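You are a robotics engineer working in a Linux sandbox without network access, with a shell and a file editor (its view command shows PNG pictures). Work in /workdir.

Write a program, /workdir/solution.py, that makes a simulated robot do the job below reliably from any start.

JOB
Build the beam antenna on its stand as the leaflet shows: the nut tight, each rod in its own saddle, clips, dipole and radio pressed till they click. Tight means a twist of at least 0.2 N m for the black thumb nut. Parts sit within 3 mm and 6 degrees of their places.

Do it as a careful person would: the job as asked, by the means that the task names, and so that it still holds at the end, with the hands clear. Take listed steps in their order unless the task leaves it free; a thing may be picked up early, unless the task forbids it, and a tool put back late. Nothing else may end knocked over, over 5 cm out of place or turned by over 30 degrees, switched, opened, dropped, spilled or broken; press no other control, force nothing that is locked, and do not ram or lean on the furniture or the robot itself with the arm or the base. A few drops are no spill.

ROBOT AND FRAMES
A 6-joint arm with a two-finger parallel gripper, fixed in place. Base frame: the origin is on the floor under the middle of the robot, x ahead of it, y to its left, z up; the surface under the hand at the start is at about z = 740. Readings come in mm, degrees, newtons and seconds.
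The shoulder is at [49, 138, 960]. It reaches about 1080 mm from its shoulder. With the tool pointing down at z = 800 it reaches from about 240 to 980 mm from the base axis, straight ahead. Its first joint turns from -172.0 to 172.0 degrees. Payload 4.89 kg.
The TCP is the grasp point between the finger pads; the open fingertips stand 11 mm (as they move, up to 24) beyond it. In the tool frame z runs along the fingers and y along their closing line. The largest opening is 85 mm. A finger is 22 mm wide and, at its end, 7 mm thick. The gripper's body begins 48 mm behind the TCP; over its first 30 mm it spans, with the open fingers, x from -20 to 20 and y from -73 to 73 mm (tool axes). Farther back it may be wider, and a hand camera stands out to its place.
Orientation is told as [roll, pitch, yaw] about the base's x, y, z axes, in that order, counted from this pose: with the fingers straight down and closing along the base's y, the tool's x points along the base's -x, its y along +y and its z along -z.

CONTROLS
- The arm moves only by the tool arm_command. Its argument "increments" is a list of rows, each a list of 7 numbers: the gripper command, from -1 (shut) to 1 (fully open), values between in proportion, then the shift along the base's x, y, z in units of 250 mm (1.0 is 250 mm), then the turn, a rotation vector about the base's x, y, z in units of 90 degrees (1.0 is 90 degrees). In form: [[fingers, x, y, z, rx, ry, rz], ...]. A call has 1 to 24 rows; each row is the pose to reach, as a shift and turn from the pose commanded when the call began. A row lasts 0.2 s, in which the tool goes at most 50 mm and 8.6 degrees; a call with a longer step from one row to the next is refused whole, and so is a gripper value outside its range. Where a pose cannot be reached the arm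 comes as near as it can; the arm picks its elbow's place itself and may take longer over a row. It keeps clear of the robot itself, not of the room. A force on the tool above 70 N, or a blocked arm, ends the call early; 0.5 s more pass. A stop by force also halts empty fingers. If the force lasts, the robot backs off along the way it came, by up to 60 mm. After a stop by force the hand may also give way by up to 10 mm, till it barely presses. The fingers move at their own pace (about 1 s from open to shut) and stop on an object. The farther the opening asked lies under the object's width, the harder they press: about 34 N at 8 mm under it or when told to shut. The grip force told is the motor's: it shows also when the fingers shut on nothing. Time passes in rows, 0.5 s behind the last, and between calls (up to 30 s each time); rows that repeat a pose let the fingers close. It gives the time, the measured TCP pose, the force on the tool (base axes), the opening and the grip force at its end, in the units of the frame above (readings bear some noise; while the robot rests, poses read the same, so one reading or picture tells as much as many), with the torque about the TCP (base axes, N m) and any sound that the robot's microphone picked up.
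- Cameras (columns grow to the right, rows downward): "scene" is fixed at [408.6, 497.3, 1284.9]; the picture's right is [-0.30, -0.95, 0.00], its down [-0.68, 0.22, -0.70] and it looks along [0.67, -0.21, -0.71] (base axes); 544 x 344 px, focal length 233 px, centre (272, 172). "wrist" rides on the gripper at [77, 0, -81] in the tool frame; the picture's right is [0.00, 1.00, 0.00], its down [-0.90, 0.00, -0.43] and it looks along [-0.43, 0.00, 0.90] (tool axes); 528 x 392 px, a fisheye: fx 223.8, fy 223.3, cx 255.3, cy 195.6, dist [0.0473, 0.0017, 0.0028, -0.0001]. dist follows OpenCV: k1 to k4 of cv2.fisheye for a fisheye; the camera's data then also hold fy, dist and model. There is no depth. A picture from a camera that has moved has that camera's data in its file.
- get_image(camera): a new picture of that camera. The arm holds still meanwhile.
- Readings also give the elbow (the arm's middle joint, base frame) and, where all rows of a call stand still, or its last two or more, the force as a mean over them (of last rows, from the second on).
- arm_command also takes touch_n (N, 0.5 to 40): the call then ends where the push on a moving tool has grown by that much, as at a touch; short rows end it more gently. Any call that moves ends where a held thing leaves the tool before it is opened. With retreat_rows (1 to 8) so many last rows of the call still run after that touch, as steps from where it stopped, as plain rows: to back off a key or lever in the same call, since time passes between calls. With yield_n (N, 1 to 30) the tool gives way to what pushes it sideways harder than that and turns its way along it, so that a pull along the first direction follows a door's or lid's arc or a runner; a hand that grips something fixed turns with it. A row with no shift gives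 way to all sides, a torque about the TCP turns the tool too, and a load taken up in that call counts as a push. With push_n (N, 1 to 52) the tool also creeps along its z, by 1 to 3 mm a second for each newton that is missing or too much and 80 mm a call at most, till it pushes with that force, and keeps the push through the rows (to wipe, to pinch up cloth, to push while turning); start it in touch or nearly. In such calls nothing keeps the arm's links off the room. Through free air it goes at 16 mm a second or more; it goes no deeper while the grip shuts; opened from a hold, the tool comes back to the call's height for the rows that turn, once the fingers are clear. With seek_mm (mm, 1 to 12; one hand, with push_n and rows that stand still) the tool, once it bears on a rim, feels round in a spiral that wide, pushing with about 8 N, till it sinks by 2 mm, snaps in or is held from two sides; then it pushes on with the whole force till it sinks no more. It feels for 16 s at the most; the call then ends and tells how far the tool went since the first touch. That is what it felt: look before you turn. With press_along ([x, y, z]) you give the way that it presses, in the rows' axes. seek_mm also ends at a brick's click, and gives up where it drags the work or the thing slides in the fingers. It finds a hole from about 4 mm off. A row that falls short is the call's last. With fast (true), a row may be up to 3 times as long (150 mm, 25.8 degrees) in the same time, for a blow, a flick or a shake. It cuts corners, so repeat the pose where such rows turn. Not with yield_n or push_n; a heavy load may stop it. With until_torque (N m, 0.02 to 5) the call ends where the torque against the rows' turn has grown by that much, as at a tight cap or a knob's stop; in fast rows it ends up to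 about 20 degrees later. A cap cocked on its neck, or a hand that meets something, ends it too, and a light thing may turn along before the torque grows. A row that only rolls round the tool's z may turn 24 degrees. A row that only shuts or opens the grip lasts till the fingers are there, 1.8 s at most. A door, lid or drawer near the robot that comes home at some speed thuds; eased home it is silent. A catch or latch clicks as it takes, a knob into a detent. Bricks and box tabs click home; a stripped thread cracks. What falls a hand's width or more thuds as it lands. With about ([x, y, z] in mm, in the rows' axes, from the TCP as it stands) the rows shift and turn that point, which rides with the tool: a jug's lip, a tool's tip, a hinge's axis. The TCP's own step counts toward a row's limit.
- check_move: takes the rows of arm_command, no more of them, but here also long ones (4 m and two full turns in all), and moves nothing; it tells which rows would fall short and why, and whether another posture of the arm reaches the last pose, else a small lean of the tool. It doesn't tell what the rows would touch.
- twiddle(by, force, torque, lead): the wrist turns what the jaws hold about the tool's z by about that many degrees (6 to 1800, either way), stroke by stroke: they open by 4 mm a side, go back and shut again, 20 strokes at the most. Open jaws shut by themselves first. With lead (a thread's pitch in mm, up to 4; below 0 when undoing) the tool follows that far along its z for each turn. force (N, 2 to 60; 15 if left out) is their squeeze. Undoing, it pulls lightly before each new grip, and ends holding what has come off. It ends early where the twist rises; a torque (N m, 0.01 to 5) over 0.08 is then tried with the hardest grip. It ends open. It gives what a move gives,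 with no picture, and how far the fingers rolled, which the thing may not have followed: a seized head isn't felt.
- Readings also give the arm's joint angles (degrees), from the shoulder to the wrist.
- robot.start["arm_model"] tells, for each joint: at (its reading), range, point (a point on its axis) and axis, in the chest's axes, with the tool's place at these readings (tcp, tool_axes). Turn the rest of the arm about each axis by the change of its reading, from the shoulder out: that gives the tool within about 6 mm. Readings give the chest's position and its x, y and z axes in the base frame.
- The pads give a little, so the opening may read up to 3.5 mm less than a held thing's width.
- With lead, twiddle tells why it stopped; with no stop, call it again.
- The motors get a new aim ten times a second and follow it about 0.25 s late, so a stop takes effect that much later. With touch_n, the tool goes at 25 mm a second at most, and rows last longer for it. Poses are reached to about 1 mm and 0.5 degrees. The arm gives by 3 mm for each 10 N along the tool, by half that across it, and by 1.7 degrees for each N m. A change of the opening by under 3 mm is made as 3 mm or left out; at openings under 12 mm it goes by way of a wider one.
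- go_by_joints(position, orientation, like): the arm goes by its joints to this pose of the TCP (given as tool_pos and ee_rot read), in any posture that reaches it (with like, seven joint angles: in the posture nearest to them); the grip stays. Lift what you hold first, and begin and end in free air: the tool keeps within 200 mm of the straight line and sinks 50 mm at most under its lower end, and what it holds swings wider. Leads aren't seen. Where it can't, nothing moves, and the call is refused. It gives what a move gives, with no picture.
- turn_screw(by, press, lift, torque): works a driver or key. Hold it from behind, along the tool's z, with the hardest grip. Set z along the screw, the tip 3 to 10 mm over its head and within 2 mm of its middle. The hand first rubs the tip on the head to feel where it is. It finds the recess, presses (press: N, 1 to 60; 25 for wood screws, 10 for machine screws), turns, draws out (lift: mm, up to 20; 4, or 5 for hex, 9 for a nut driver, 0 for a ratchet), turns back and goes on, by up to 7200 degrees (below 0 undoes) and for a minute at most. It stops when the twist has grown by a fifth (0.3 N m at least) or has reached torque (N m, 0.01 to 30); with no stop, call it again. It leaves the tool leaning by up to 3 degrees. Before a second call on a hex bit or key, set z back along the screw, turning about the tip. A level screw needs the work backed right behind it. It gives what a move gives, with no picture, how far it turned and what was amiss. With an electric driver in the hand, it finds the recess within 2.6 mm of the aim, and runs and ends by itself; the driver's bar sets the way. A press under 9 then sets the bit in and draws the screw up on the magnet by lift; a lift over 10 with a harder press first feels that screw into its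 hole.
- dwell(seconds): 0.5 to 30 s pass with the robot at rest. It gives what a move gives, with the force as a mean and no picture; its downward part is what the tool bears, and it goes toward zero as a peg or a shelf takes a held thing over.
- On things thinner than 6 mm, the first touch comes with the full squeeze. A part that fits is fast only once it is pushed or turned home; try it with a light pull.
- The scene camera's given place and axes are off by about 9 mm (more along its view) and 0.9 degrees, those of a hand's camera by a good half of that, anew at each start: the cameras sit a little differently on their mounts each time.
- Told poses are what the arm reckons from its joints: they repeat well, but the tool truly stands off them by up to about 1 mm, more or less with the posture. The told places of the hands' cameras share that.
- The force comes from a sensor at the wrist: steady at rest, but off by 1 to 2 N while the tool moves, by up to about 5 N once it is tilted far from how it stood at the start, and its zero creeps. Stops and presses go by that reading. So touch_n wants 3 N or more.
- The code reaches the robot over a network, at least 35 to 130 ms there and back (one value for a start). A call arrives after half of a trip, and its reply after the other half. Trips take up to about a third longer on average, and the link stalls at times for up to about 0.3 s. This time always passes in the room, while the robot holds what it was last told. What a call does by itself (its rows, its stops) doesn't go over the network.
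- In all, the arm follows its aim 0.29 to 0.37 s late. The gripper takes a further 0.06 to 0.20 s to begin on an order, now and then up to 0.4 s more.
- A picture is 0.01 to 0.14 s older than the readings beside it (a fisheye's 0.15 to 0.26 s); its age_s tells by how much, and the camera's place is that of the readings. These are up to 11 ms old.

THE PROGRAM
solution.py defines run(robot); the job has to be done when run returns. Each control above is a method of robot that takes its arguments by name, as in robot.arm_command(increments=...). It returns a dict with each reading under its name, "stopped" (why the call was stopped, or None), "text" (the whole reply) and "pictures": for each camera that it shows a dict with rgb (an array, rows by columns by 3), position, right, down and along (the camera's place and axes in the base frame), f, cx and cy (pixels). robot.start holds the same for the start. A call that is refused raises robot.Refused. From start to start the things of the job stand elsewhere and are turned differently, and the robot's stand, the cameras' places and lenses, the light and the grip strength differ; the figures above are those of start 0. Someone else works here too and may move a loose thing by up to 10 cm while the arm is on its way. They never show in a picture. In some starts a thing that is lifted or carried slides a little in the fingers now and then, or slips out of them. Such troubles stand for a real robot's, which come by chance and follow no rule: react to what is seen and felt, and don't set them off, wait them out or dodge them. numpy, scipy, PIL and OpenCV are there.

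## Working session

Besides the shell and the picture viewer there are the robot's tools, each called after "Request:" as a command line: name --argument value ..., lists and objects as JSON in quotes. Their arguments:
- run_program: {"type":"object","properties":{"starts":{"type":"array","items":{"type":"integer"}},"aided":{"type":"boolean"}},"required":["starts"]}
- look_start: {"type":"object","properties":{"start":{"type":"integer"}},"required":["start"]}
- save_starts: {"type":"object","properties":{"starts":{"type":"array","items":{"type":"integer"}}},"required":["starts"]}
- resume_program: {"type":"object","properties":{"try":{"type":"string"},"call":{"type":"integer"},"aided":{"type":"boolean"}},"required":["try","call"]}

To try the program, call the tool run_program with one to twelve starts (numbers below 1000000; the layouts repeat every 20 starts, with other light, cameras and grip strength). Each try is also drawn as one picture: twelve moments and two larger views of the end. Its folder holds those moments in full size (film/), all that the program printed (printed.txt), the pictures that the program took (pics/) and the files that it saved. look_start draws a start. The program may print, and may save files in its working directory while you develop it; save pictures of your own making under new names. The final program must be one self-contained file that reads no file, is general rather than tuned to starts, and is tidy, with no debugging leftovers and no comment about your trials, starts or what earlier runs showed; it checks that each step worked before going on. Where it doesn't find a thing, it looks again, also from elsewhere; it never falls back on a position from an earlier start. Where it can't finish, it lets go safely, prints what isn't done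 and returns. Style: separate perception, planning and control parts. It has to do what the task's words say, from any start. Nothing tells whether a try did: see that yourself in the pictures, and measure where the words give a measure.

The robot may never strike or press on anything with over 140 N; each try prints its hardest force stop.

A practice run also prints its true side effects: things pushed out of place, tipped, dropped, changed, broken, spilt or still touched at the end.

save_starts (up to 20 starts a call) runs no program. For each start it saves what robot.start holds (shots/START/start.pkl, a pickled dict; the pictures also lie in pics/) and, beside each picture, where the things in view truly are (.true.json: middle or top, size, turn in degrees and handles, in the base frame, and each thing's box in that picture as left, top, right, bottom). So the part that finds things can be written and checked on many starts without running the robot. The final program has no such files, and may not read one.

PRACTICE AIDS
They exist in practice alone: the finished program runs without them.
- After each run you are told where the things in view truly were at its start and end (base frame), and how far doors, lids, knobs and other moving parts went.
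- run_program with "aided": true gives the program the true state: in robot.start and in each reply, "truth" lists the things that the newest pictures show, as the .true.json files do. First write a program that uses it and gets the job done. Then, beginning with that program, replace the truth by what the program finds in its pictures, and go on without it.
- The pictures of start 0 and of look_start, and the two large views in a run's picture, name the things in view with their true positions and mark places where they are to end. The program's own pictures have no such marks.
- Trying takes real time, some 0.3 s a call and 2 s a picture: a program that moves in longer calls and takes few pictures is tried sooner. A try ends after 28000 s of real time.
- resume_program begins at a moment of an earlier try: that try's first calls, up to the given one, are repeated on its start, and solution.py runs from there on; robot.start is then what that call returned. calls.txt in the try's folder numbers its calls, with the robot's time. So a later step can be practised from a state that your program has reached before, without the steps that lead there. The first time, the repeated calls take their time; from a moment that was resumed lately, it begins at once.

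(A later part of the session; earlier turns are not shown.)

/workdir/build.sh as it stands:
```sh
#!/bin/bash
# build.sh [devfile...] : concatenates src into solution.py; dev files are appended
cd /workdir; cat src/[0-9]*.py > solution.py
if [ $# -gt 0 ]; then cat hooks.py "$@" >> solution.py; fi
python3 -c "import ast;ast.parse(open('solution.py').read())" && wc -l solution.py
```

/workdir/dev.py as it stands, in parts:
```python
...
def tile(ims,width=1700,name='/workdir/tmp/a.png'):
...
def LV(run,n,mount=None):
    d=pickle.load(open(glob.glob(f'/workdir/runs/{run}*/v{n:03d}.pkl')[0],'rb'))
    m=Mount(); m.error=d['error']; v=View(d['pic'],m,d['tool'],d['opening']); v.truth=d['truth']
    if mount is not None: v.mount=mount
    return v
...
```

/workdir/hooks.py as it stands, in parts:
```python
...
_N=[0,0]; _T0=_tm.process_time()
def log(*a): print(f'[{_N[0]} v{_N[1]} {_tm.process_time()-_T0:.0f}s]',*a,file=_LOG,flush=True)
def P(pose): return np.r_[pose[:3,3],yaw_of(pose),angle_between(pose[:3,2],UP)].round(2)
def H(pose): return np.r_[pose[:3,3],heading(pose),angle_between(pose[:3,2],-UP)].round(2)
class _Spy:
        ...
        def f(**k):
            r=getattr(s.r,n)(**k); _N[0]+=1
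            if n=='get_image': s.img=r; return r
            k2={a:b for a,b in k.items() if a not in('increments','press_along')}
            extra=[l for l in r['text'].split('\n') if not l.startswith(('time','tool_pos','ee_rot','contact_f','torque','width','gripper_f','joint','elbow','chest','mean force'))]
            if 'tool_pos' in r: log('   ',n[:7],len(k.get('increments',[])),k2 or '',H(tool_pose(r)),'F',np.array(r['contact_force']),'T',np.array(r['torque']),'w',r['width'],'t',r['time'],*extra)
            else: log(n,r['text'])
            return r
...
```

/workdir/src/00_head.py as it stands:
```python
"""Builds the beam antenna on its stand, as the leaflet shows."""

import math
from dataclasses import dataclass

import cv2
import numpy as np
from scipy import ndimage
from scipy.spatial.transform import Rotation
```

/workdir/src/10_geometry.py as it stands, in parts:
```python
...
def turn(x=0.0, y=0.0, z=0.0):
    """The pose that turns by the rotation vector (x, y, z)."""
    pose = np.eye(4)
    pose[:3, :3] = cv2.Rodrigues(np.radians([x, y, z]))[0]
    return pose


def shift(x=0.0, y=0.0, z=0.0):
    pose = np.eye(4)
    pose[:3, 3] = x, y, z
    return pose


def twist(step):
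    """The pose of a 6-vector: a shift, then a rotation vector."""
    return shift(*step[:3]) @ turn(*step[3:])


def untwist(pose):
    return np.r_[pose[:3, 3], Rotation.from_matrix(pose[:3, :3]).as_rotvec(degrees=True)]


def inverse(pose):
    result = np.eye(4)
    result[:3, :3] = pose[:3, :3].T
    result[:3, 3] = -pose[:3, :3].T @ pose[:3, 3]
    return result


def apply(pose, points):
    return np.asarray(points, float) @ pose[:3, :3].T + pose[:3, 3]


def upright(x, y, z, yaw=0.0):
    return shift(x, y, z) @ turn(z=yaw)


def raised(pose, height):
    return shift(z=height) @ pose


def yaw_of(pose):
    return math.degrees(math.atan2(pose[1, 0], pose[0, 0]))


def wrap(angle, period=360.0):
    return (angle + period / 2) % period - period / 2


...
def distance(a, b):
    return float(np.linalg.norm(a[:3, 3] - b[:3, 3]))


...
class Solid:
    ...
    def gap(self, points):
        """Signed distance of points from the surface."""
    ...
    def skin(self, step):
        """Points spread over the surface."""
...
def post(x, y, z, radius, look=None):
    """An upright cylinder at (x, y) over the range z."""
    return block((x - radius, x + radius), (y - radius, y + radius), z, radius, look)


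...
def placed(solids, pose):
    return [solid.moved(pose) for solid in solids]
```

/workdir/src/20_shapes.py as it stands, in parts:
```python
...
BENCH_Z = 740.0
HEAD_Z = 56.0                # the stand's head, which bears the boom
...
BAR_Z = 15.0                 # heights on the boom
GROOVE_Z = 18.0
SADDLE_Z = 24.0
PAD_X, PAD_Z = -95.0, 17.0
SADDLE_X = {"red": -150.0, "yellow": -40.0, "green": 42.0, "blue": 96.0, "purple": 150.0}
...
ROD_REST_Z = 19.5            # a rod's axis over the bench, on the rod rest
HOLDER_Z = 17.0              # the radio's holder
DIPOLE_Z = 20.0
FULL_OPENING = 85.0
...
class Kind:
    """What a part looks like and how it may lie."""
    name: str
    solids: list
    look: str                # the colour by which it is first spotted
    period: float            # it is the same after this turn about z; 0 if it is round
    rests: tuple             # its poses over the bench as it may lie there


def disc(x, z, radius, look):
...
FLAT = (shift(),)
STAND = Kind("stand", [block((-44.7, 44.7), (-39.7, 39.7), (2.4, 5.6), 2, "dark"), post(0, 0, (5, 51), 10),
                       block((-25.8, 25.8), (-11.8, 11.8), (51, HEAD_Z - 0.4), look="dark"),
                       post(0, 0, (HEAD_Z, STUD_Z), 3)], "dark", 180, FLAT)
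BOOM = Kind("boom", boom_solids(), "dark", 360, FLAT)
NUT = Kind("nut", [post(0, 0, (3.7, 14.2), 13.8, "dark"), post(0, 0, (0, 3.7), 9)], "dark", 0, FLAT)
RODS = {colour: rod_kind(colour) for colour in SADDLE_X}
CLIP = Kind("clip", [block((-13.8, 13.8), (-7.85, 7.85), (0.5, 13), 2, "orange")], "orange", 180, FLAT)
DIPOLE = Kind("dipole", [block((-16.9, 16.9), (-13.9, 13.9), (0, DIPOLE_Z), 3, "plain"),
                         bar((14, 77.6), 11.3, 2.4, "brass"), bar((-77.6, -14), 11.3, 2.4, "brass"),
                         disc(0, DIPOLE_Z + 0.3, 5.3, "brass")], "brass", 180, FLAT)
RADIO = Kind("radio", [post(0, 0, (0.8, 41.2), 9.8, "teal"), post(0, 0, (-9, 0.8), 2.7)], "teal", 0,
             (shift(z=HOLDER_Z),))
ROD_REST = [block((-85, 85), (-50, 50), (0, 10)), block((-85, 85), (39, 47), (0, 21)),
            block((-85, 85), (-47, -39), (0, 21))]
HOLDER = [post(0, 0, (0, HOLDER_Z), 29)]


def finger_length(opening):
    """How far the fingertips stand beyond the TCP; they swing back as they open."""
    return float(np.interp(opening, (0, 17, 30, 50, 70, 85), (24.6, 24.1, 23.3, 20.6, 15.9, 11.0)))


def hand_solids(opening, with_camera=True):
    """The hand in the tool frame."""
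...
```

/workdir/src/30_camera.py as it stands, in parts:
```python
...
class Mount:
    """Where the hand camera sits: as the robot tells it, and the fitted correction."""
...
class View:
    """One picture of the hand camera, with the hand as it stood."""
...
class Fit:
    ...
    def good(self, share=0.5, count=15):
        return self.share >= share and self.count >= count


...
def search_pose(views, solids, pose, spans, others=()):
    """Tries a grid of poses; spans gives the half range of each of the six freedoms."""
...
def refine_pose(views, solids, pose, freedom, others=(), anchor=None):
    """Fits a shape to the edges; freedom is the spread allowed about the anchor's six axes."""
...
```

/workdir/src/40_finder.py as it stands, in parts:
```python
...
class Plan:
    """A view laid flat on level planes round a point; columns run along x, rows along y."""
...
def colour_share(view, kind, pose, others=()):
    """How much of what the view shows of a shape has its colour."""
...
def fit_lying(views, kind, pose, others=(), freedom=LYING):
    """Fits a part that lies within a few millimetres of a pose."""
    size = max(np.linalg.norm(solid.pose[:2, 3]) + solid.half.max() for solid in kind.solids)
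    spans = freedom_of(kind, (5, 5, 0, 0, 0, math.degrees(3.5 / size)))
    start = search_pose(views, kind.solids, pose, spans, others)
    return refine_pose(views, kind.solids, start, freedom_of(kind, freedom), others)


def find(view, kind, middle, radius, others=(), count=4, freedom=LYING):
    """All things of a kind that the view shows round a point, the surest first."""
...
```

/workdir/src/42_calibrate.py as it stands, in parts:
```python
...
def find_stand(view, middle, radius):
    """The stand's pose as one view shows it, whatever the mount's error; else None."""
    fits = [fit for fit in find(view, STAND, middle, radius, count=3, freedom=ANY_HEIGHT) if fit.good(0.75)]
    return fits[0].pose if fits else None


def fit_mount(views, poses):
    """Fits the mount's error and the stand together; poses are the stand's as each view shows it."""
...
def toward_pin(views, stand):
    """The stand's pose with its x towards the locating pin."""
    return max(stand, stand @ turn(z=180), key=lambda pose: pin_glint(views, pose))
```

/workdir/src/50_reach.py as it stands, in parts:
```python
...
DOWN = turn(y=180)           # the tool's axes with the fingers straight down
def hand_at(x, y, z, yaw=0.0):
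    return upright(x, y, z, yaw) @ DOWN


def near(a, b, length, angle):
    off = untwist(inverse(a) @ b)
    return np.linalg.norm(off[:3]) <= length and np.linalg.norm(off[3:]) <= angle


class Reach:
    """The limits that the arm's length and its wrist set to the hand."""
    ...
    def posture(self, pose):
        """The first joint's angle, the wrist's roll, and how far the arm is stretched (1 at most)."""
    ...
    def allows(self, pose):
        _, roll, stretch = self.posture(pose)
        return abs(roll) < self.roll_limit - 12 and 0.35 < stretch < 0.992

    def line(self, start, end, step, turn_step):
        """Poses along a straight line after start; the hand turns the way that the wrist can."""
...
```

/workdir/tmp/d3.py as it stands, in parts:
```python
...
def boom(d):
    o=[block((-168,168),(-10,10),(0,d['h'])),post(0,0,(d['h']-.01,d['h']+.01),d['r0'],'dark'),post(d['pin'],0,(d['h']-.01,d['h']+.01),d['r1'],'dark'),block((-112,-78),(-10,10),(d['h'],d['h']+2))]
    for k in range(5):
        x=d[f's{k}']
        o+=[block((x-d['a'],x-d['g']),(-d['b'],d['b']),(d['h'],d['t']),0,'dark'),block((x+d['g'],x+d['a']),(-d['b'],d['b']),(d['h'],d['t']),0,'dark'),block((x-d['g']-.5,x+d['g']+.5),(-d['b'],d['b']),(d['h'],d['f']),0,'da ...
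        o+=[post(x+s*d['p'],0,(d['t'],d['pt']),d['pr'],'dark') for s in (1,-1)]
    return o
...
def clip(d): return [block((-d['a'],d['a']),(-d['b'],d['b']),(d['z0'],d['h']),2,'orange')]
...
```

View /workdir/tmp/a.png

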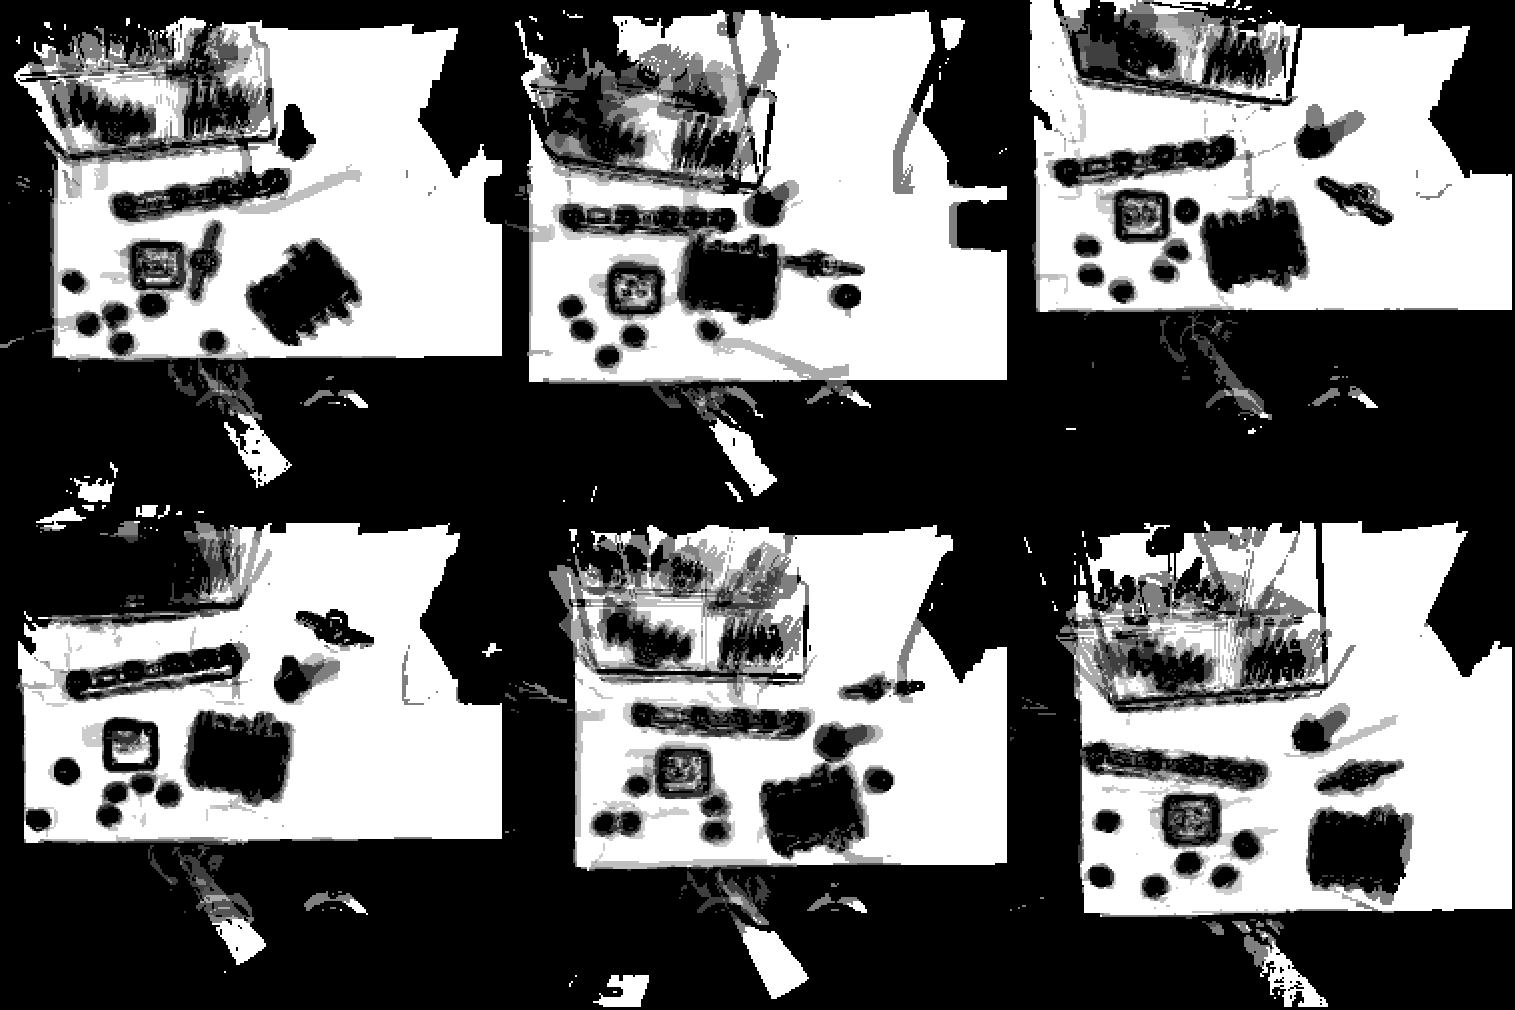

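```bash
cd /workdir; python3 - <<'E'
p='src/20_shapes.py'; s=open(p).read()
s=s.replace('''    rests: tuple             # its poses over the bench as it may lie there
''','''    rests: tuple             # its poses over the bench as it may lie there
    proof: float = 0.8       # so much of its outline must be seen to believe in it
''')
s=s.replace('''2, "orange")], "orange", 180, FLAT)''','''2, "orange")], "orange", 180, FLAT, 0.65)''')
s=s.replace('''"brass")], "brass", 180, FLAT)''','''"brass")], "brass", 180, FLAT, 0.62)''')
s=s.replace('''9)], "dark", 0, FLAT)''','''9)], "dark", 0, FLAT, 0.85)''')
s=s.replace('''def finger_length(opening):''','''# The leaflet's order, with each part's seat on the boom.
SEATS = ([(BOOM, shift()), (NUT, shift(z=BAR_Z))]
         + [(RODS[colour], shift(x, 0, GROOVE_Z + 3)) for colour, x in SADDLE_X.items()]
         + [(CLIP, shift(x, 0, SADDLE_Z)) for x in SADDLE_X.values()]
         + [(DIPOLE, shift(PAD_X, 0, PAD_Z)), (RADIO, shift(PAD_X, 0, PAD_Z + DIPOLE_Z))])


def finger_length(opening):''')
s=s.replace('''HOLDER = [post(0, 0, (0, HOLDER_Z), 29)]

''','''HOLDER = [post(0, 0, (0, HOLDER_Z), 29)]
''')
open(p,'w').write(s)
p='src/00_head.py'; s=open(p).read()
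s=s.replace('import math\nfrom dataclasses import dataclass\n','import itertools\nimport math\nfrom dataclasses import dataclass\nfrom functools import lru_cache\n')
open(p,'w').write(s)
E
cat > src/44_scene.py <<'E'
# ----------------------------------------------------------------------------
# Perception: what is known about the bench.
# ----------------------------------------------------------------------------

@dataclass(eq=False)
class Part:
    kind: Kind
    seat: np.ndarray         # its place on the boom
    pose: np.ndarray = None  # None while its place isn't known
    mounted: bool = False


def lookalikes(kind, pose):
    """The poses in which a part looks just the same."""
    period = kind.period or 30
    return [pose @ turn(z=yaw) for yaw in np.arange(0, 360, period)]


def nearest_lookalike(kind, pose, like):
    spin = yaw_of(like) - yaw_of(pose)
    return pose @ turn(z=spin - wrap(spin, kind.period) if kind.period else spin)


class Scene:
    """The stand, the parts and what else stands on the bench."""

    MAP_CELL = 4.0

    def __init__(self):
        self.stand = None
        self.parts = [Part(kind, seat) for kind, seat in SEATS]
        self.boom = self.parts[0]
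        self.fixtures = {}
        self.mirages = []
        self.overviews = []

    def goal(self, part):
        """Where a part is to end."""
        base = self.boom.pose if self.boom.mounted else self.stand @ shift(z=HEAD_Z)
        return base @ part.seat

    def things(self, without=()):
        """(solids, pose) of all that is known to stand about."""
        return ([(STAND.solids, self.stand), *self.fixtures.values()]
                + [(part.kind.solids, part.pose) for part in self.parts
                   if part.pose is not None and part not in without])

    def screens(self, without, point, radius=120.0):
        """The solids round a point that may hide a part there."""
        solids = [solid for shape, pose in self.things(without) for solid in placed(shape, pose)]
        return [solid for solid in solids if solid.gap(point) < radius]

    def missing(self):
        return [part for part in self.parts if part.pose is None]

    def _vacant(self, kind, pose):
        """Whether no known thing, and nothing mistaken before, takes up this place."""
        core = apply(pose, kind.solids[0].pose[:3, 3])
        taken = [(STAND.solids, self.stand)] + [(p.kind.solids, p.pose) for p in self.parts if p.pose is not None]
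        return (all(solid.gap(core) > 5 for shape, at in taken for solid in placed(shape, at))
                and all(other is not kind or distance(pose, at) > 10 for other, at in self.mirages))

    def search(self, view, middle, radius):
        """Looks in a view for the parts whose places aren't known."""
        for kind in sorted({part.kind for part in self.missing()}, key=lambda kind: kind in (NUT, DIPOLE)):
            for fit in find(view, kind, middle, radius, count=8 if kind in (CLIP, NUT) else 3):
                wanted = [part for part in self.missing() if part.kind is kind]
                if wanted and fit.good(kind.proof) and self._vacant(kind, fit.pose):
                    wanted[0].pose = fit.pose
        self._note_fixtures()

    def _note_fixtures(self):
        """The rod rest and the radio's holder are known by the parts that lie on them."""
        rods = [part.pose for part in self.parts if part.kind in RODS.values() and part.pose is not None
                and not part.mounted and part.pose[2, 3] > BENCH_Z + ROD_REST_Z - 4]
        if len(rods) == len(RODS):
            middle = np.mean([pose[:2, 3] for pose in rods], axis=0)
            self.fixtures["rest"] = ROD_REST, upright(*middle, BENCH_Z, yaw_of(rods[0]))
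        radio = self.parts[-1]
        if radio.pose is not None and not radio.mounted and radio.pose[2, 3] > BENCH_Z + HOLDER_Z - 3:
            self.fixtures["holder"] = HOLDER, upright(*radio.pose[:2, 3], BENCH_Z)

    def refit(self, view, part):
        """Makes sure that a loose part lies about where it was; notes its exact place."""
        screens = self.screens([part], part.pose[:3, 3])
        fit = fit_lying([view], part.kind, part.pose, screens)
        if not fit.good(0.6) or colour_share(view, part.kind, fit.pose, screens) < 0.5:
            return False
        part.pose = fit.pose
        return True

    def free_bench(self):
        """A map of the bench: its cells' places, and how far each is from anything but bare bench."""
        plans = [Plan(view, self.stand[:2, 3], 700, self.MAP_CELL) for view in self.overviews]
        votes = np.array([plan.bare() for plan in plans])
        bare = np.nansum(votes, axis=0) > 0.6 * np.maximum(np.isfinite(votes).sum(0), 1)
        patches = ndimage.label(ndimage.binary_opening(bare, iterations=3))[0]
        bench = patches == np.argmax(np.bincount(patches.ravel())[1:]) + 1
        return plans[0].xy, ndimage.distance_transform_edt(bench) * self.MAP_CELL


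SNUG = np.array([1.5, 0.3, 0.7, 0.3, 2.0, 0.5])
SLID = np.array([6.0, 0.4, 4.0, 0.3, 12.0, 0.5])


def fit_held(view, kind, held):
    """Fits a part between the fingers; held and the fit's pose are in the tool frame."""
    pads = shift(z=finger_length(view.opening) - 6)
    shape = inverse(pads) @ held
    solids, start = placed(kind.solids, shape), view.tool @ pads
    fit = refine_pose([view], solids, start, SNUG)
    if not fit.good(0.8):
        moved = search_pose([view], solids, start, (7, 0, 5, 0, 12, 0))
        slid = refine_pose([view], solids, moved, SLID, anchor=start)
        fit = slid if slid.share > fit.share + 0.1 else fit
    return Fit(inverse(view.tool) @ fit.pose @ shape, fit.share, fit.count)


E
cat > src/52_planner.py <<'E'
# ----------------------------------------------------------------------------
# Planning: grips, paths and parking places.
# ----------------------------------------------------------------------------

@dataclass(frozen=True)
class Pinch:
    """A way to take a part: where, across which direction, and how low the fingertips may go."""
    point: tuple
    closing: float           # 0 closes along the part's y, 90 along its x
    width: float
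    floor: float
    cost: float = 0.0

    def tool(self, flip, tilt):
        """The tool's pose in the part's frame, leaning by tilt about the closing line."""
        lean = math.radians(abs(tilt))
        bite = (self.point[2] - self.floor - 11 * math.sin(lean)) / math.cos(lean)
        return (shift(*self.point) @ turn(z=self.closing + flip) @ DOWN @ turn(y=tilt)
                @ shift(z=bite - finger_length(self.width)))


PINCHES = {
    BOOM: [Pinch((0, 0, 9), 0, 20, 3), Pinch((12, 0, 9), 0, 20, 3, 2), Pinch((-12, 0, 9), 0, 20, 3, 2)],
    NUT: [Pinch((0, 0, 9), 0, 28, 5)],
    CLIP: [Pinch((0, 0, 8), 0, 16, 5), Pinch((0, 0, 8), 90, 28, 4, 2)],
    DIPOLE: [Pinch((0, 0, 11), 90, 34, 5)],
    RADIO: [Pinch((0, 0, 30), 0, 20, 20)],
    **{rod: [Pinch((0, y, 0), 90, 12, -4) for y in (23.5, -23.5)] for rod in RODS.values()},
}


@dataclass
class Transfer:
    """How a part goes from where it lies to a goal."""
    pinch: Pinch
    grip: np.ndarray         # the tool in the part's frame
    source: np.ndarray       # the part's poses, each one of its lookalikes
    goal: np.ndarray
    opening: float = 0.0


@lru_cache(maxsize=None)
def surface_points(solids):
    return np.vstack([solid.skin(3.0) for solid in solids])


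class Clutter:
    """All that stands in the way, as points."""

    def __init__(self, things):
        self.points = np.vstack([apply(pose, surface_points(tuple(solids))) for solids, pose in things])

    def room(self, solids, poses, enough=12.0):
        """The least gap that solids leave to the clutter at these poses, up to `enough`."""
        middles = np.array([solid.pose[:3, 3] for solid in solids])
        spans = np.array([np.abs(solid.pose[:3, :3]) @ solid.half for solid in solids]) + enough
        least = enough
        for pose in poses:
            local = apply(inverse(pose), self.points)
            local = local[((local > (middles - spans).min(0)) & (local < (middles + spans).max(0))).all(1)]
            for solid in solids if len(local) else ():
                least = min(least, solid.gap(local).min())
            if least < 0:
                break
        return least


def lowest(solids, pose):
    return min(solid.pose[2, 3] - np.abs(solid.pose[2, :3]) @ solid.half for solid in placed(solids, pose))


def backed(tool, length):
    return tool @ shift(z=-length)


class Planner:
    """Chooses grips and ways that the arm can manage without touching anything."""

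    LOOK_BACK = 50.0         # the hand looks at a part from so far behind its grip
    LET_GO = 7.0             # it opens by so much to let go

    def __init__(self, reach):
        self.reach = reach

    def _hand_room(self, clutter, tool, width, opening):
        """The least gap round the hand as it comes in along its axis and shuts."""
        if not (self.reach.allows(tool) and self.reach.allows(backed(tool, self.LOOK_BACK))):
            return -1.0
        if lowest(hand_solids(width), tool) < BENCH_Z + 1.5:
            return -1.0
        way = [backed(tool, length) for length in (0, 12, 25, self.LOOK_BACK)]
        room = clutter.room(hand_solids(opening), way)
        return min(room, clutter.room(hand_solids(width), [tool])) if room > 0 else room

    def _awkwardness(self, tool):
        """Favours a wrist near its middle, which keeps the camera on the robot's side."""
        return (self.reach.posture(tool)[1] / 90) ** 2

    def picks(self, part, clutter, tilts):
        """(cost, transfer without a goal) for each way to take a part where it lies."""
        if clutter.room(part.kind.solids, [raised(part.pose, z) for z in (25, 40, 55, 70)]) < 4:
            return []
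        ways = []
        sources = [part.pose] if part.kind.period else lookalikes(part.kind, part.pose)
        flips = (0, 180) if part.kind.period else (0,)
        for source, pinch, flip, tilt in itertools.product(sources, PINCHES[part.kind], flips, tilts):
            grip = pinch.tool(flip, tilt)
            for spare in (16.0, 9.0):
                room = self._hand_room(clutter, source @ grip, pinch.width, pinch.width + spare)
                if room >= 2.0:
                    cost = pinch.cost + abs(tilt) / 4 + self._awkwardness(source @ grip) + 6 / room + 8 / spare
                    ways.append((cost, Transfer(pinch, grip, source, None, pinch.width + spare)))
                    break
        return sorted(ways, key=lambda way: way[0])

    def transfer(self, part, goals, clutter, tilts=(0,)):
        """The best way to bring a part to one of the goals, or None."""
        best, best_cost = None, math.inf
        for cost, way in self.picks(part, clutter, tilts):
            for goal in goals if cost < best_cost else ():
                tool = goal @ way.grip
                room = self._hand_room(clutter, tool, way.pinch.width, way.pinch.width + self.LET_GO)
                total = cost + self._awkwardness(tool) + 6 / max(room, 1e-3)
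                if room >= 0.5 and total < best_cost:
                    best, best_cost = Transfer(way.pinch, way.grip, way.source, goal, way.opening), total
        return best

    def route(self, start, end, solids, clutter):
        """Corners of a way up, across and down on which the solids, riding on the tool, keep clear."""
        for height in np.arange(max(start[2, 3], end[2, 3]), BENCH_Z + 330, 12.0):
            over_start, over_end = (raised(pose, height - pose[2, 3]) for pose in (start, end))
            across = self.reach.line(over_start, over_end, 14.0, 6.0)
            if lowest(solids, over_start) > BENCH_Z + 12 and clutter.room(solids, across) >= 12:
                break
        return over_start, over_end, end


E
cat > src/60_arm.py <<'E'
# ----------------------------------------------------------------------------
# Control: moving the arm.
# ----------------------------------------------------------------------------

class Setback(Exception):
    """A step didn't go as planned; it may be tried again."""


def tool_pose(reply):
    pose = shift(*reply["tool_pos"])
    pose[:3, :3] = Rotation.from_euler("xyz", reply["ee_rot"], degrees=True).as_matrix()
    return pose @ DOWN


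class Arm:
    """The robot's controls in terms of poses."""

    ROWS = 20

    def __init__(self, robot, mount):
        self.robot, self.mount = robot, mount
        self.reach = Reach(robot.start)
        self.fingers = 1.0
        self._note(robot.start)

    def _note(self, reply, aim=None):
        """Keeps the readings, and track of the pose that the motors were last given."""
        self.reply, self.pose, self.opening = reply, tool_pose(reply), reply["width"]
        if aim is None or reply["stopped"] or not near(aim, self.pose, 1.5, 1.0):
            self.aim = self.pose
        else:
            self.aim = aim @ twist(0.3 * untwist(inverse(aim) @ self.pose))
        return reply

    def _row(self, pose):
        rotation = untwist(pose @ inverse(self.aim))[3:]
        return [self.fingers, *((pose - self.aim)[:3, 3] / 250).tolist(), *(rotation / 90).tolist()]

    def follow(self, poses, **options):
        """Runs through poses, a row each; tells whether nothing stopped the arm."""
        for first in range(0, len(poses), self.ROWS):
            batch = poses[first:first + self.ROWS]
            reply = self.robot.arm_command(increments=[self._row(pose) for pose in batch], **options)
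            if self._note(reply, None if "push_n" in options else batch[-1])["stopped"]:
                return False
        return True

    def travel(self, *corners, pace=36.0):
        """Goes through free air by straight legs."""
        poses = []
        for start, end in zip((self.aim, *corners), corners):
            poses += self.reach.line(start, end, pace, 7.0)
        if not self.follow(poses + poses[-1:] * 2) or not near(self.pose, corners[-1], 3.0, 2.0):
            raise Setback("the arm didn't get where it was sent")

    def feel(self, target, force=5.0, pace=4.0):
        """Goes slowly towards a pose; tells whether it touched something on the way."""
        return not self.follow(self.reach.line(self.aim, target, pace, 3.0), touch_n=force)

    def set_opening(self, opening):
        self.fingers = float(np.clip(2 * opening / FULL_OPENING - 1, -1, 1))
        self.follow([self.aim])

    def press(self, force, rows=6, **options):
        """Pushes straight down; tells whether something clicked."""
        self.follow([self.aim] * rows, push_n=force, press_along=[0.0, 0.0, -1.0], **options)
        return "click" in self.reply["text"]

    def look(self):
        picture = self.robot.get_image(camera="wrist")["pictures"]["wrist"]
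        return View(picture, self.mount, self.pose, self.opening)


E
cat > src/70_job.py <<'E'
# ----------------------------------------------------------------------------
# Control: the job.
# ----------------------------------------------------------------------------

OVERVIEW_Z = BENCH_Z + 310
OVERVIEWS = ((620, 60), (620, 400), (800, 250), (780, -80), (460, 250), (620, -250), (520, 580))


class Builder:
    """Finds the parts and puts them together."""

    def __init__(self, robot):
        self.arm = Arm(robot, Mount())
        self.scene = Scene()
        self.planner = Planner(self.arm.reach)
        self.part = None     # the part in the hand,
        self.held = None     # and its pose in the tool frame

    def go(self, target):
        """Takes the hand, with what it holds, to a pose by a clear way."""
        solids = hand_solids(self.arm.opening)
        if self.part:
            solids += placed(self.part.kind.solids, self.held)
        clutter = Clutter(self.scene.things([self.part]))
        self.arm.travel(*self.planner.route(self.arm.aim, target, solids, clutter))

    def overview(self, x, y):
        arm = self.arm
        arm.travel(raised(arm.aim, OVERVIEW_Z - arm.aim[2, 3]), hand_at(x, y, OVERVIEW_Z))
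        self.scene.overviews.append(arm.look())
        return self.scene.overviews[-1]

    def survey(self):
        spots = iter(OVERVIEWS)
        for spot in spots:
            view = self.overview(*spot)
            stand = find_stand(view, spot, 380)
            if stand is not None:
                break
        else:
            raise Setback("the stand isn't to be seen")
        self.calibrate(view, stand)
        for view in reversed(self.scene.overviews):
            self.scene.search(view, view.tool[:2, 3], 380)
        for spot in spots:
            if not self.scene.missing():
                return
            self.scene.search(self.overview(*spot), spot, 380)

    def calibrate(self, view, stand):
        """Looks at the stand from several sides and heights, to learn its place and the camera's."""
        views, poses = [view], [stand]
        stand = fit_mount(views, poses).pose
        for yaw, height in ((-90, 210), (-90, 120), (0, 120), (90, 120), (90, 210), (0, 260)):
            self.arm.travel(hand_at(*stand[:2, 3], BENCH_Z + height, yaw) @ shift(x=-35))
            view = self.arm.look()
            pose = find_stand(view, stand[:2, 3], 80)
            if pose is not None:
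                poses = [stand] * len(views) + [pose]
                views.append(view)
                stand = fit_mount(views, poses).pose
        if len(views) < 5:
            raise Setback("the stand isn't seen well enough")
        self.scene.stand = toward_pin(views, stand)
        self.scene.overviews.append(view)

    def pick(self, part, goals):
        arm, scene = self.arm, self.scene
        way = self.planner.transfer(part, goals, Clutter(scene.things([part])))
        part.pose = way.source
        arm.set_opening(way.opening)
        self.go(backed(part.pose @ way.grip, Planner.LOOK_BACK))
        if not scene.refit(arm.look(), part):
            raise Setback("it has gone")
        log('refit',part.kind.name,P(part.pose),'was',P(way.source))
        tool = part.pose @ way.grip
        arm.travel(backed(tool, 28), pace=15)
        if arm.feel(tool):
            raise Setback("touch")
        arm.set_opening(way.pinch.width - 10)
        if abs(arm.opening - way.pinch.width + 1.5) > 3.5:
            raise Setback("grip")
        miss = (inverse(tool) @ arm.pose)[:3, 3] * (1, 0, 1)
        self.part, self.held = part, inverse(way.grip @ shift(*miss))
        arm.feel(raised(arm.aim, 15), 12)
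        return way

    def line_up(self, part, goal, height):
        arm, scene = self.arm, self.scene
        self.go(raised(goal, height) @ inverse(self.held))
        view = arm.look()
        fit = fit_held(view, part.kind, self.held)
        log('held',untwist(inverse(self.held)@fit.pose),fit.share,fit.count)
        self.held = fit.pose
        screens = placed(part.kind.solids, view.tool @ self.held)
        if part is scene.boom:
            fit = refine_pose([view], STAND.solids, scene.stand, (1, 1, 0.3, 0, 0, 0.3), screens)
            log('stand',untwist(inverse(scene.stand)@fit.pose),fit.share,fit.count)
            return fit.pose @ inverse(scene.stand) @ goal
        fit = refine_pose([view], BOOM.solids, scene.boom.pose, (1, 1, 0.3, 0, 0, 0.5),
                          screens + scene.screens([part, scene.boom], goal[:3, 3], 250))
        log('boom',untwist(inverse(scene.boom.pose)@fit.pose),fit.share,fit.count)
        return fit.pose @ inverse(scene.boom.pose) @ goal


E
cat >> hooks.py <<'E'
import base64 as _b64, zlib as _zl
def save_state(b):
    sc=b.scene
    d=dict(error=b.arm.mount.error,told=b.arm.mount._told,stand=sc.stand,parts=[(p.pose,p.mounted) for p in sc.parts],fix={k:v[1] for k,v in sc.fixtures.items()},
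           part=None if b.part is None else sc.parts.index(b.part),held=b.held,fingers=b.arm.fingers,aim=b.arm.aim)
    open(f'state_{_N[0]}.txt','w').write(_b64.b64encode(_zl.compress(_pk.dumps(d))).decode()); log('STATE',_N[0])
def load_state(b,txt,n=0):
    d=_pk.loads(_zl.decompress(_b64.b64decode(txt))); sc=b.scene; _N[0]=n
    b.arm.mount.error=d['error']; b.arm.mount._told=d['told']; sc.stand=d['stand']
    for p,(q,m) in zip(sc.parts,d['parts']): p.pose,p.mounted=q,m
    sc.fixtures={k:({'rest':ROD_REST,'holder':HOLDER}[k],v) for k,v in d['fix'].items()}
    b.part=None if d['part'] is None else sc.parts[d['part']]; b.held=d['held']; b.arm.fingers=d['fingers']; b.arm.aim=d['aim']
E
cat > tmp/x3.py <<'E'
def run(robot):
    b=Builder(robot); arm=b.arm; sc=b.scene
    b.survey()
    log(arm.mount.error,P(sc.stand))
    for p in sc.parts: log(p.kind.name,None if p.pose is None else P(p.pose))
    save_state(b)
    way=b.pick(sc.boom,[sc.goal(sc.boom)])
    goal=b.line_up(sc.boom,way.goal,35)
    save_state(b)
    t=goal@inverse(b.held); log('target',H(t))
    arm.travel(raised(t,27),pace=5)
    log(arm.feel(raised(t,-3)))
    arm.press(10)
    arm.look()
    save_state(b)
E
./build.sh tmp/x3.py
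```

```text
1296 solution.py
```

Request:
run_program --starts '[13]' --aided true

```text
start 13: the program ran to its end; ended at 64 s after 28 calls; force stops 0; side effects: ba boom is still touched; picture: runs/009_start13/film.png
truly, at the start (base frame, mm): antenna boom middle [747.0, 351.0, 755.0], turned -88.0 degrees; red antenna rod middle [602.0, 21.0, 759.0], turned -69.0 degrees; yellow antenna rod middle [564.0, 122.0, 759.0], turned -69.0 degrees; green antenna rod middle [615.0, -13.0, 759.0], turned -69.0 degrees; blue antenna rod middle [577.0, 88.0, 759.0], turned -69.0 degrees; purple antenna rod middle [590.0, 54.0, 759.0], turned -69.0 degrees; black thumb nut middle [562.0, 489.0, 747.0], turned -130.0 degrees; orange rod clip middle [529.0, 555.0, 747.0], turned -66.0 degrees; orange rod clip middle [479.0, 547.0, 747.0], turned -63.0 degrees; orange rod clip middle [531.0, 327.0, 747.0], turned -63.0 degrees; orange rod clip middle [538.0, 244.0, 747.0], turned -84.0 degrees; orange rod clip middle [514.0, 418.0, 747.0], turned -100.0 degrees; white dipole block middle [727.0, 75.0, 750.0], turned -3.0 degrees; teal link radio middle [803.0, 49.0, 773.0], turned -97.0 degrees
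truly, at the end (base frame, mm): antenna boom middle [620.0, 390.0, 809.0], turned -90.0 degrees; red antenna rod middle [602.0, 21.0, 759.0], turned -69.0 degrees; yellow antenna rod middle [564.0, 122.0, 759.0], turned -69.0 degrees; green antenna rod middle [615.0, -13.0, 759.0], turned -69.0 degrees; blue antenna rod middle [577.0, 88.0, 759.0], turned -69.0 degrees; purple antenna rod middle [590.0, 54.0, 759.0], turned -69.0 degrees; orange rod clip middle [531.0, 327.0, 747.0], turned -63.0 degrees; orange rod clip middle [538.0, 244.0, 747.0], turned -84.0 degrees; orange rod clip middle [514.0, 418.0, 747.0], turned -100.0 degrees; white dipole block middle [727.0, 75.0, 750.0], turned -3.0 degrees; teal link radio middle [803.0, 49.0, 773.0], turned -97.0 degrees; leaflet middle [930.0, 341.0, 873.0], turned -90.0 degrees; rod rest middle [590.0, 54.0, 750.0], turned -69.0 degrees; plug stand middle [803.0, 49.0, 748.0], turned -97.0 degrees
```

```bash
cd /workdir; cat runs/009_start13/log.txt | cut -c1-250 | tail -38; ls runs/009_start13
```

```text
[14 v7 2s]    look [ 656.35  390.33 1000.09   -0.04    0.15]
[14 v7 17s] [-4.1  -1.71 -7.42 -0.08 -0.23  0.12] [621.11 390.26 740.   -89.99   0.  ]
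[14 v7 17s] boom [747.86 351.56 739.7  -87.85   0.  ]
[14 v7 17s] nut [563.65 489.18 739.99   0.     0.  ]
[14 v7 17s] red rod [604.79   7.56 746.   110.4    0.  ]
[14 v7 17s] yellow rod [565.54 122.75 759.49 110.56   0.  ]
[14 v7 17s] green rod [616.19 -12.69 759.48 110.7    0.  ]
[14 v7 17s] blue rod [578.35  76.66 746.   110.76   0.  ]
[14 v7 17s] purple rod [593.3   42.39 746.   110.63   0.  ]
[14 v7 17s] clip [532.71 326.85 740.   117.25   0.  ]
[14 v7 17s] clip [514.8  418.01 740.    80.08   0.  ]
[14 v7 17s] clip [480.56 546.73 740.   117.16   0.  ]
[14 v7 17s] clip [530.9  554.73 740.   115.16   0.  ]
[14 v7 17s] clip [539.73 245.03 740.    96.45   0.  ]
[14 v7 17s] dipole [728.02  76.36 739.98 177.27   0.  ]
[14 v7 17s] radio [804.2   49.32 756.99   0.     0.  ]
[14 v7 17s] STATE 14
[15 v7 17s]     arm_com 1  [ 656.   390.2 1000.1   -0.     0.1] F [-0.3  0.1 -0.3] T [-0.02 -0.03 -0.02] w 35.5 t 42.6
[16 v7 18s]     arm_com 20  [748.1  351.2  847.4   92.     0.22] F [-0.1  0.1  0.4] T [ 0.   -0.01  0.02] w 35.5 t 47.4
[17 v7 18s]     arm_com 3  [747.8  352.3  816.7   92.     0.22] F [ 0.  -0.2  0.4] T [0.04 0.   0.03] w 35.5 t 48.7
[18 v8 18s]    look [748.44 352.32 816.71  92.03   0.12]
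[18 v8 18s] refit boom [747.81 351.61 739.4  -87.84   0.  ] was [747.86 351.56 739.7  -87.85   0.  ]
[19 v8 18s]     arm_com 4  [747.8  352.2  794.2   92.     0.22] F [-0.3  0.   0.6] T [ 0.03 -0.03  0.01] w 35.5 t 50.6
[20 v8 18s]     arm_com 7 {'touch_n': 5.0} [748.2  351.4  766.4   92.     0.22] F [-0.4 -0.1  0.1] T [ 0.02 -0.03  0.  ] w 35.5 t 52.7
[21 v8 18s]     arm_com 1  [748.1  351.5  766.7   92.5    0.32] F [-0.2  0.   0.6] T [0.16 0.01 0.02] w 19.9 t 54.0
[22 v8 18s]     arm_com 4 {'touch_n': 12} [747.7  351.5  781.2   92.5    0.32] F [-0.4  0.1 -1.3] T [ 0.   -0.04 -0.02] w 19.9 t 55.5
[23 v8 18s]     arm_com 10  [621.  389.7 857.7  90.2   0.1] F [ 0.2  0.2 -0.9] T [ 0.01  0.02 -0.01] w 19.9 t 58.3
[24 v9 18s]    look [621.4  389.65 857.6   90.18   0.1 ]
[24 v9 18s] held [-0.2   0.16  0.   -0.08  0.28 -0.14] 0.8199757240974787 251
[24 v9 18s] stand [ 0.23  0.   -0.02 -0.   -0.    0.02] 0.9997570767713999 110
[24 v9 18s] STATE 24
[24 v9 18s] target [620.91 389.85 823.28  90.16   0.29]
[25 v9 18s]     arm_com 4  [621.   389.8  850.    90.2    0.42] F [-0.1 -0.3 -0.6] T [0.06 0.   0.01] w 19.9 t 60.1
[26 v9 18s]     arm_com 8 {'touch_n': 5.0} [620.7  390.2  828.2   90.2    0.14] F [-0.7  0.4 -1. ] T [ 0.01  0.   -0.02] w 19.9 t 62.3 stopped in row 8: the force on the tool changed by as much as was asked; the commanded pose now lies on the row's l
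[26 v9 18s] True
[27 v9 18s]     arm_com 6 {'push_n': 10} [620.6  390.3  821.3   90.1    0.14] F [-5.2  0.9  8.8] T [ 0.    0.12 -0.05] w 19.9 t 64.2
[28 v10 18s]    look [620.84 390.49 821.37  90.09   0.18]
[28 v10 18s] STATE 28
calls.txt
film
film.png
log.txt
pics
printed.txt
solution.py
state_14.txt
state_24.txt
state_28.txt
v001.pkl
v002.pkl
v003.pkl
v004.pkl
v005.pkl
v006.pkl
v007.pkl
v008.pkl
v009.pkl
v010.pkl
```

```bash
cd /workdir; grep -o "stopped in.*" runs/009_start13/log.txt
cat > res.sh <<'E'
#!/bin/bash
# res.sh run call devfile : build for resume_program; devfile uses resumed(robot)
cd /workdir; cat > tmp/_state.py <<F
def resumed(robot):
    b=Builder(robot); load_state(b,"$(cat runs/$1*/state_$2.txt)",$2); return b
F
./build.sh tmp/_state.py $3
E
chmod +x res.sh
cat > tmp/x4.py <<'E'
def run(robot):
    b=resumed(robot); arm=b.arm; sc=b.scene
    arm.press(3)
    arm.set_opening(28)
    b.part=None; sc.boom.pose=sc.goal(sc.boom); sc.boom.mounted=True
    arm.travel(raised(arm.aim,50))
    v=arm.look(); f=refine_pose([v],BOOM.solids,sc.boom.pose,(1,1,2,0,0,2)); log(P(f.pose),f.share,f.count)
    print([t for t in arm.robot.img['truth'] if 'boom' in t['name']])
    nut=sc.parts[1]
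    way=b.pick(nut,lookalikes(NUT,sc.goal(nut)))
    goal=b.line_up(nut,way.goal,22)
    t=goal@inverse(b.held); log('target',H(t))
    arm.travel(raised(t,13),pace=5)
    save_state(b)
    log(arm.feel(raised(t,-3),3,pace=1.5))
    arm.press(4)
    arm.look()
    save_state(b)
    r=arm.robot.twiddle(by=360,lead=1.0,torque=0.3); arm._note(r)
    arm.look()
    save_state(b)
E
./res.sh 009 28 tmp/x4.py
```

```text
stopped in row 8: the force on the tool changed by as much as was asked; the commanded pose now lies on the row's line, as far along as the tool got
1304 solution.py
```

Request:
resume_program --try "009_start13" --call 28 --aided true

```text
start 13: the program ran to its end; ended at 113 s after 19 calls; force stops 0; side effects: none; picture: runs/010_start13/film.png
truly, at the start (base frame, mm): antenna boom middle [747.0, 351.0, 755.0], turned -88.0 degrees; red antenna rod middle [602.0, 21.0, 759.0], turned -69.0 degrees; yellow antenna rod middle [564.0, 122.0, 759.0], turned -69.0 degrees; green antenna rod middle [615.0, -13.0, 759.0], turned -69.0 degrees; blue antenna rod middle [577.0, 88.0, 759.0], turned -69.0 degrees; purple antenna rod middle [590.0, 54.0, 759.0], turned -69.0 degrees; black thumb nut middle [562.0, 489.0, 747.0], turned -130.0 degrees; orange rod clip middle [529.0, 555.0, 747.0], turned -66.0 degrees; orange rod clip middle [479.0, 547.0, 747.0], turned -63.0 degrees; orange rod clip middle [531.0, 327.0, 747.0], turned -63.0 degrees; orange rod clip middle [538.0, 244.0, 747.0], turned -84.0 degrees; orange rod clip middle [514.0, 418.0, 747.0], turned -100.0 degrees; white dipole block middle [727.0, 75.0, 750.0], turned -3.0 degrees; teal link radio middle [803.0, 49.0, 773.0], turned -97.0 degrees
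truly, at the end (base frame, mm): antenna boom middle [619.0, 390.0, 810.0], turned -88.0 degrees; red antenna rod middle [602.0, 21.0, 759.0], turned -69.0 degrees; yellow antenna rod middle [564.0, 122.0, 759.0], turned -69.0 degrees; green antenna rod middle [615.0, -13.0, 759.0], turned -69.0 degrees; blue antenna rod middle [577.0, 88.0, 759.0], turned -69.0 degrees; purple antenna rod middle [590.0, 54.0, 759.0], turned -69.0 degrees; black thumb nut middle [620.0, 390.0, 821.0], turned -69.0 degrees; orange rod clip middle [529.0, 555.0, 747.0], turned -66.0 degrees; orange rod clip middle [479.0, 547.0, 747.0], turned -63.0 degrees; orange rod clip middle [531.0, 327.0, 747.0], turned -63.0 degrees; orange rod clip middle [538.0, 244.0, 747.0], turned -84.0 degrees; orange rod clip middle [514.0, 418.0, 747.0], turned -100.0 degrees; white dipole block middle [727.0, 75.0, 750.0], turned -3.0 degrees; teal link radio middle [803.0, 49.0, 773.0], turned -97.0 degrees; leaflet middle [930.0, 341.0, 873.0], turned -90.0 degrees; rod rest middle [590.0, 54.0, 750.0], turned -69.0 degrees
[{'name': 'antenna boom', 'centre': [620.0, 390.0, 810.0], 'size': [336.0, 20.0, 29.0], 'yaw': -90.0, 'tilt': 0, 'foot_top_z': [795.0, 824.0]}]
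```

```bash
cd /workdir; cat runs/010_start13/log.txt | cut -c1-450; cat >> dev.py <<'E'
def show(run,ns,box=(150,130,370,330),scale=2.5,gam=.7):
    ims=[]
    for n in ns:
        v=LV(run,n); im=(255*np.clip(v.rgb/255,0,1)**gam).astype(np.uint8)[box[1]:box[3],box[0]:box[2],::-1]
        im=cv2.resize(im,None,fx=scale,fy=scale,interpolation=cv2.INTER_CUBIC); cv2.putText(im,str(n),(3,18),0,.7,(0,255,255),2); ims.append(im)
    tile(ims)
E
cat > show.sh <<'E'
#!/bin/bash
cd /workdir; OMP_NUM_THREADS=1 python3 -c "exec(open('dev.py').read()); $1"
E
chmod +x show.sh; ./show.sh "show('010',[1,3,4,5],box=(170,130,340,310),scale=2.45)"
```

```text
[29 v0 0s]     arm_com 6 {'push_n': 3} [620.5 390.2 821.6  90.1   0.1] F [-3.8  1.8  2.3] T [ 0.    0.03 -0.05] w 19.9 t 66.3
[30 v0 0s]     arm_com 1  [620.4  390.3  821.6   90.1    0.14] F [-0.2  0.   0.5] T [ 0.03 -0.03  0.02] w 27.6 t 68.2
[31 v0 0s]     arm_com 4  [621.   389.6  870.2   90.1    0.14] F [-0.3 -0.1  0. ] T [ 0.04 -0.05 -0.01] w 27.6 t 69.7
[32 v1 0s]    look [621.53 389.4  869.98  90.15   0.2 ]
[32 v1 0s] [621.25 390.3  794.03 -89.98   0.  ] 0.8599318616456835 235
[33 v1 0s]     arm_com 1  [621.   389.6  870.2   90.1    0.14] F [-0.4  0.  -0.1] T [ 0.01 -0.05  0.  ] w 43.6 t 71.5
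[34 v1 0s]     arm_com 18  [563.3  489.1  817.9   -0.1    0.14] F [-0.5  0.1  0.5] T [ 0.   -0.08  0.  ] w 43.6 t 75.8
[35 v2 0s]    look [563.67 489.51 818.07  -0.14   0.03]
[35 v2 1s] refit nut [563.43 488.99 739.96   0.     0.  ] was [563.65 489.18 739.99   0.     0.  ]
[36 v2 1s]     arm_com 4  [563.4  489.2  796.6   -0.1    0.14] F [-0.5  0.   0.4] T [ 0.   -0.05  0.01] w 43.6 t 77.5
[37 v2 1s]     arm_com 8 {'touch_n': 5.0} [563.4  489.4  768.4   -0.1    0.14] F [-0.4  0.   0.5] T [ 0.01 -0.06  0.  ] w 43.6 t 79.8
[38 v2 1s]     arm_com 1  [563.4  489.4  768.3   -0.1    0.14] F [-0.3  0.2  0.4] T [-0.03 -0.02  0.  ] w 28.1 t 81.3
[39 v2 1s]     arm_com 4 {'touch_n': 12} [563.5  489.3  783.4   -0.1    0.14] F [-0.4  0.1 -0.5] T [ 0.   -0.05 -0.04] w 28.1 t 82.8
[40 v2 1s]     arm_com 15  [620.9  389.9  861.5   60.     0.14] F [-0.3  0.2  0.3] T [-0.01 -0.04  0.  ] w 28.1 t 86.6
[41 v3 1s]    look [621.03 390.01 861.61  60.05   0.17]
[41 v3 1s] held [-0.23 -0.06 -0.29  0.    0.31 -0.  ] 0.9782190437481458 52
[41 v3 1s] boom [-0.1   0.03 -1.46 -0.    0.    0.02] 0.8705365176201537 256
[41 v3 1s] target [621.11 390.43 838.17  60.03   0.31]
[42 v3 1s]     arm_com 5  [621.3  390.1  851.5   60.     0.14] F [-0.3 -0.1  0.7] T [ 0.04 -0.03  0.  ] w 28.1 t 88.7
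[42 v3 1s] STATE 42
[43 v3 1s]     arm_com 11 {'touch_n': 3} [620.8  390.8  843.3   60.     0.14] F [-0.3  0.   0.8] T [ 0.07 -0.06  0.02] w 28.1 t 90.8 stopped in row 7: the force on the tool changed by as much as was asked; the commanded pose now lies on the row's line, as far along as the tool got
[43 v3 1s] True
[44 v3 1s]     arm_com 6 {'push_n': 4} [620.8  390.8  843.3   60.     0.14] F [-2.4  1.8  3. ] T [ 0.03 -0.05 -0.02] w 28.1 t 92.7
[45 v4 1s]    look [620.97 390.81 843.34  60.02   0.19]
[45 v4 1s] STATE 45
[46 v4 1s]     twiddle 0 {'by': 360, 'lead': 1.0, 'torque': 0.3} [ 620.    389.7   842.7  -120.      0.22] F [-0.3  0.  -0.1] T [ 0.02 -0.04 -0.01] w 41.5 t 113.0 fingers rolled: 360.0 strokes: 3
[47 v5 1s]    look [ 620.69  390.46  842.36 -120.      0.43]
[47 v5 1s] STATE 47
```

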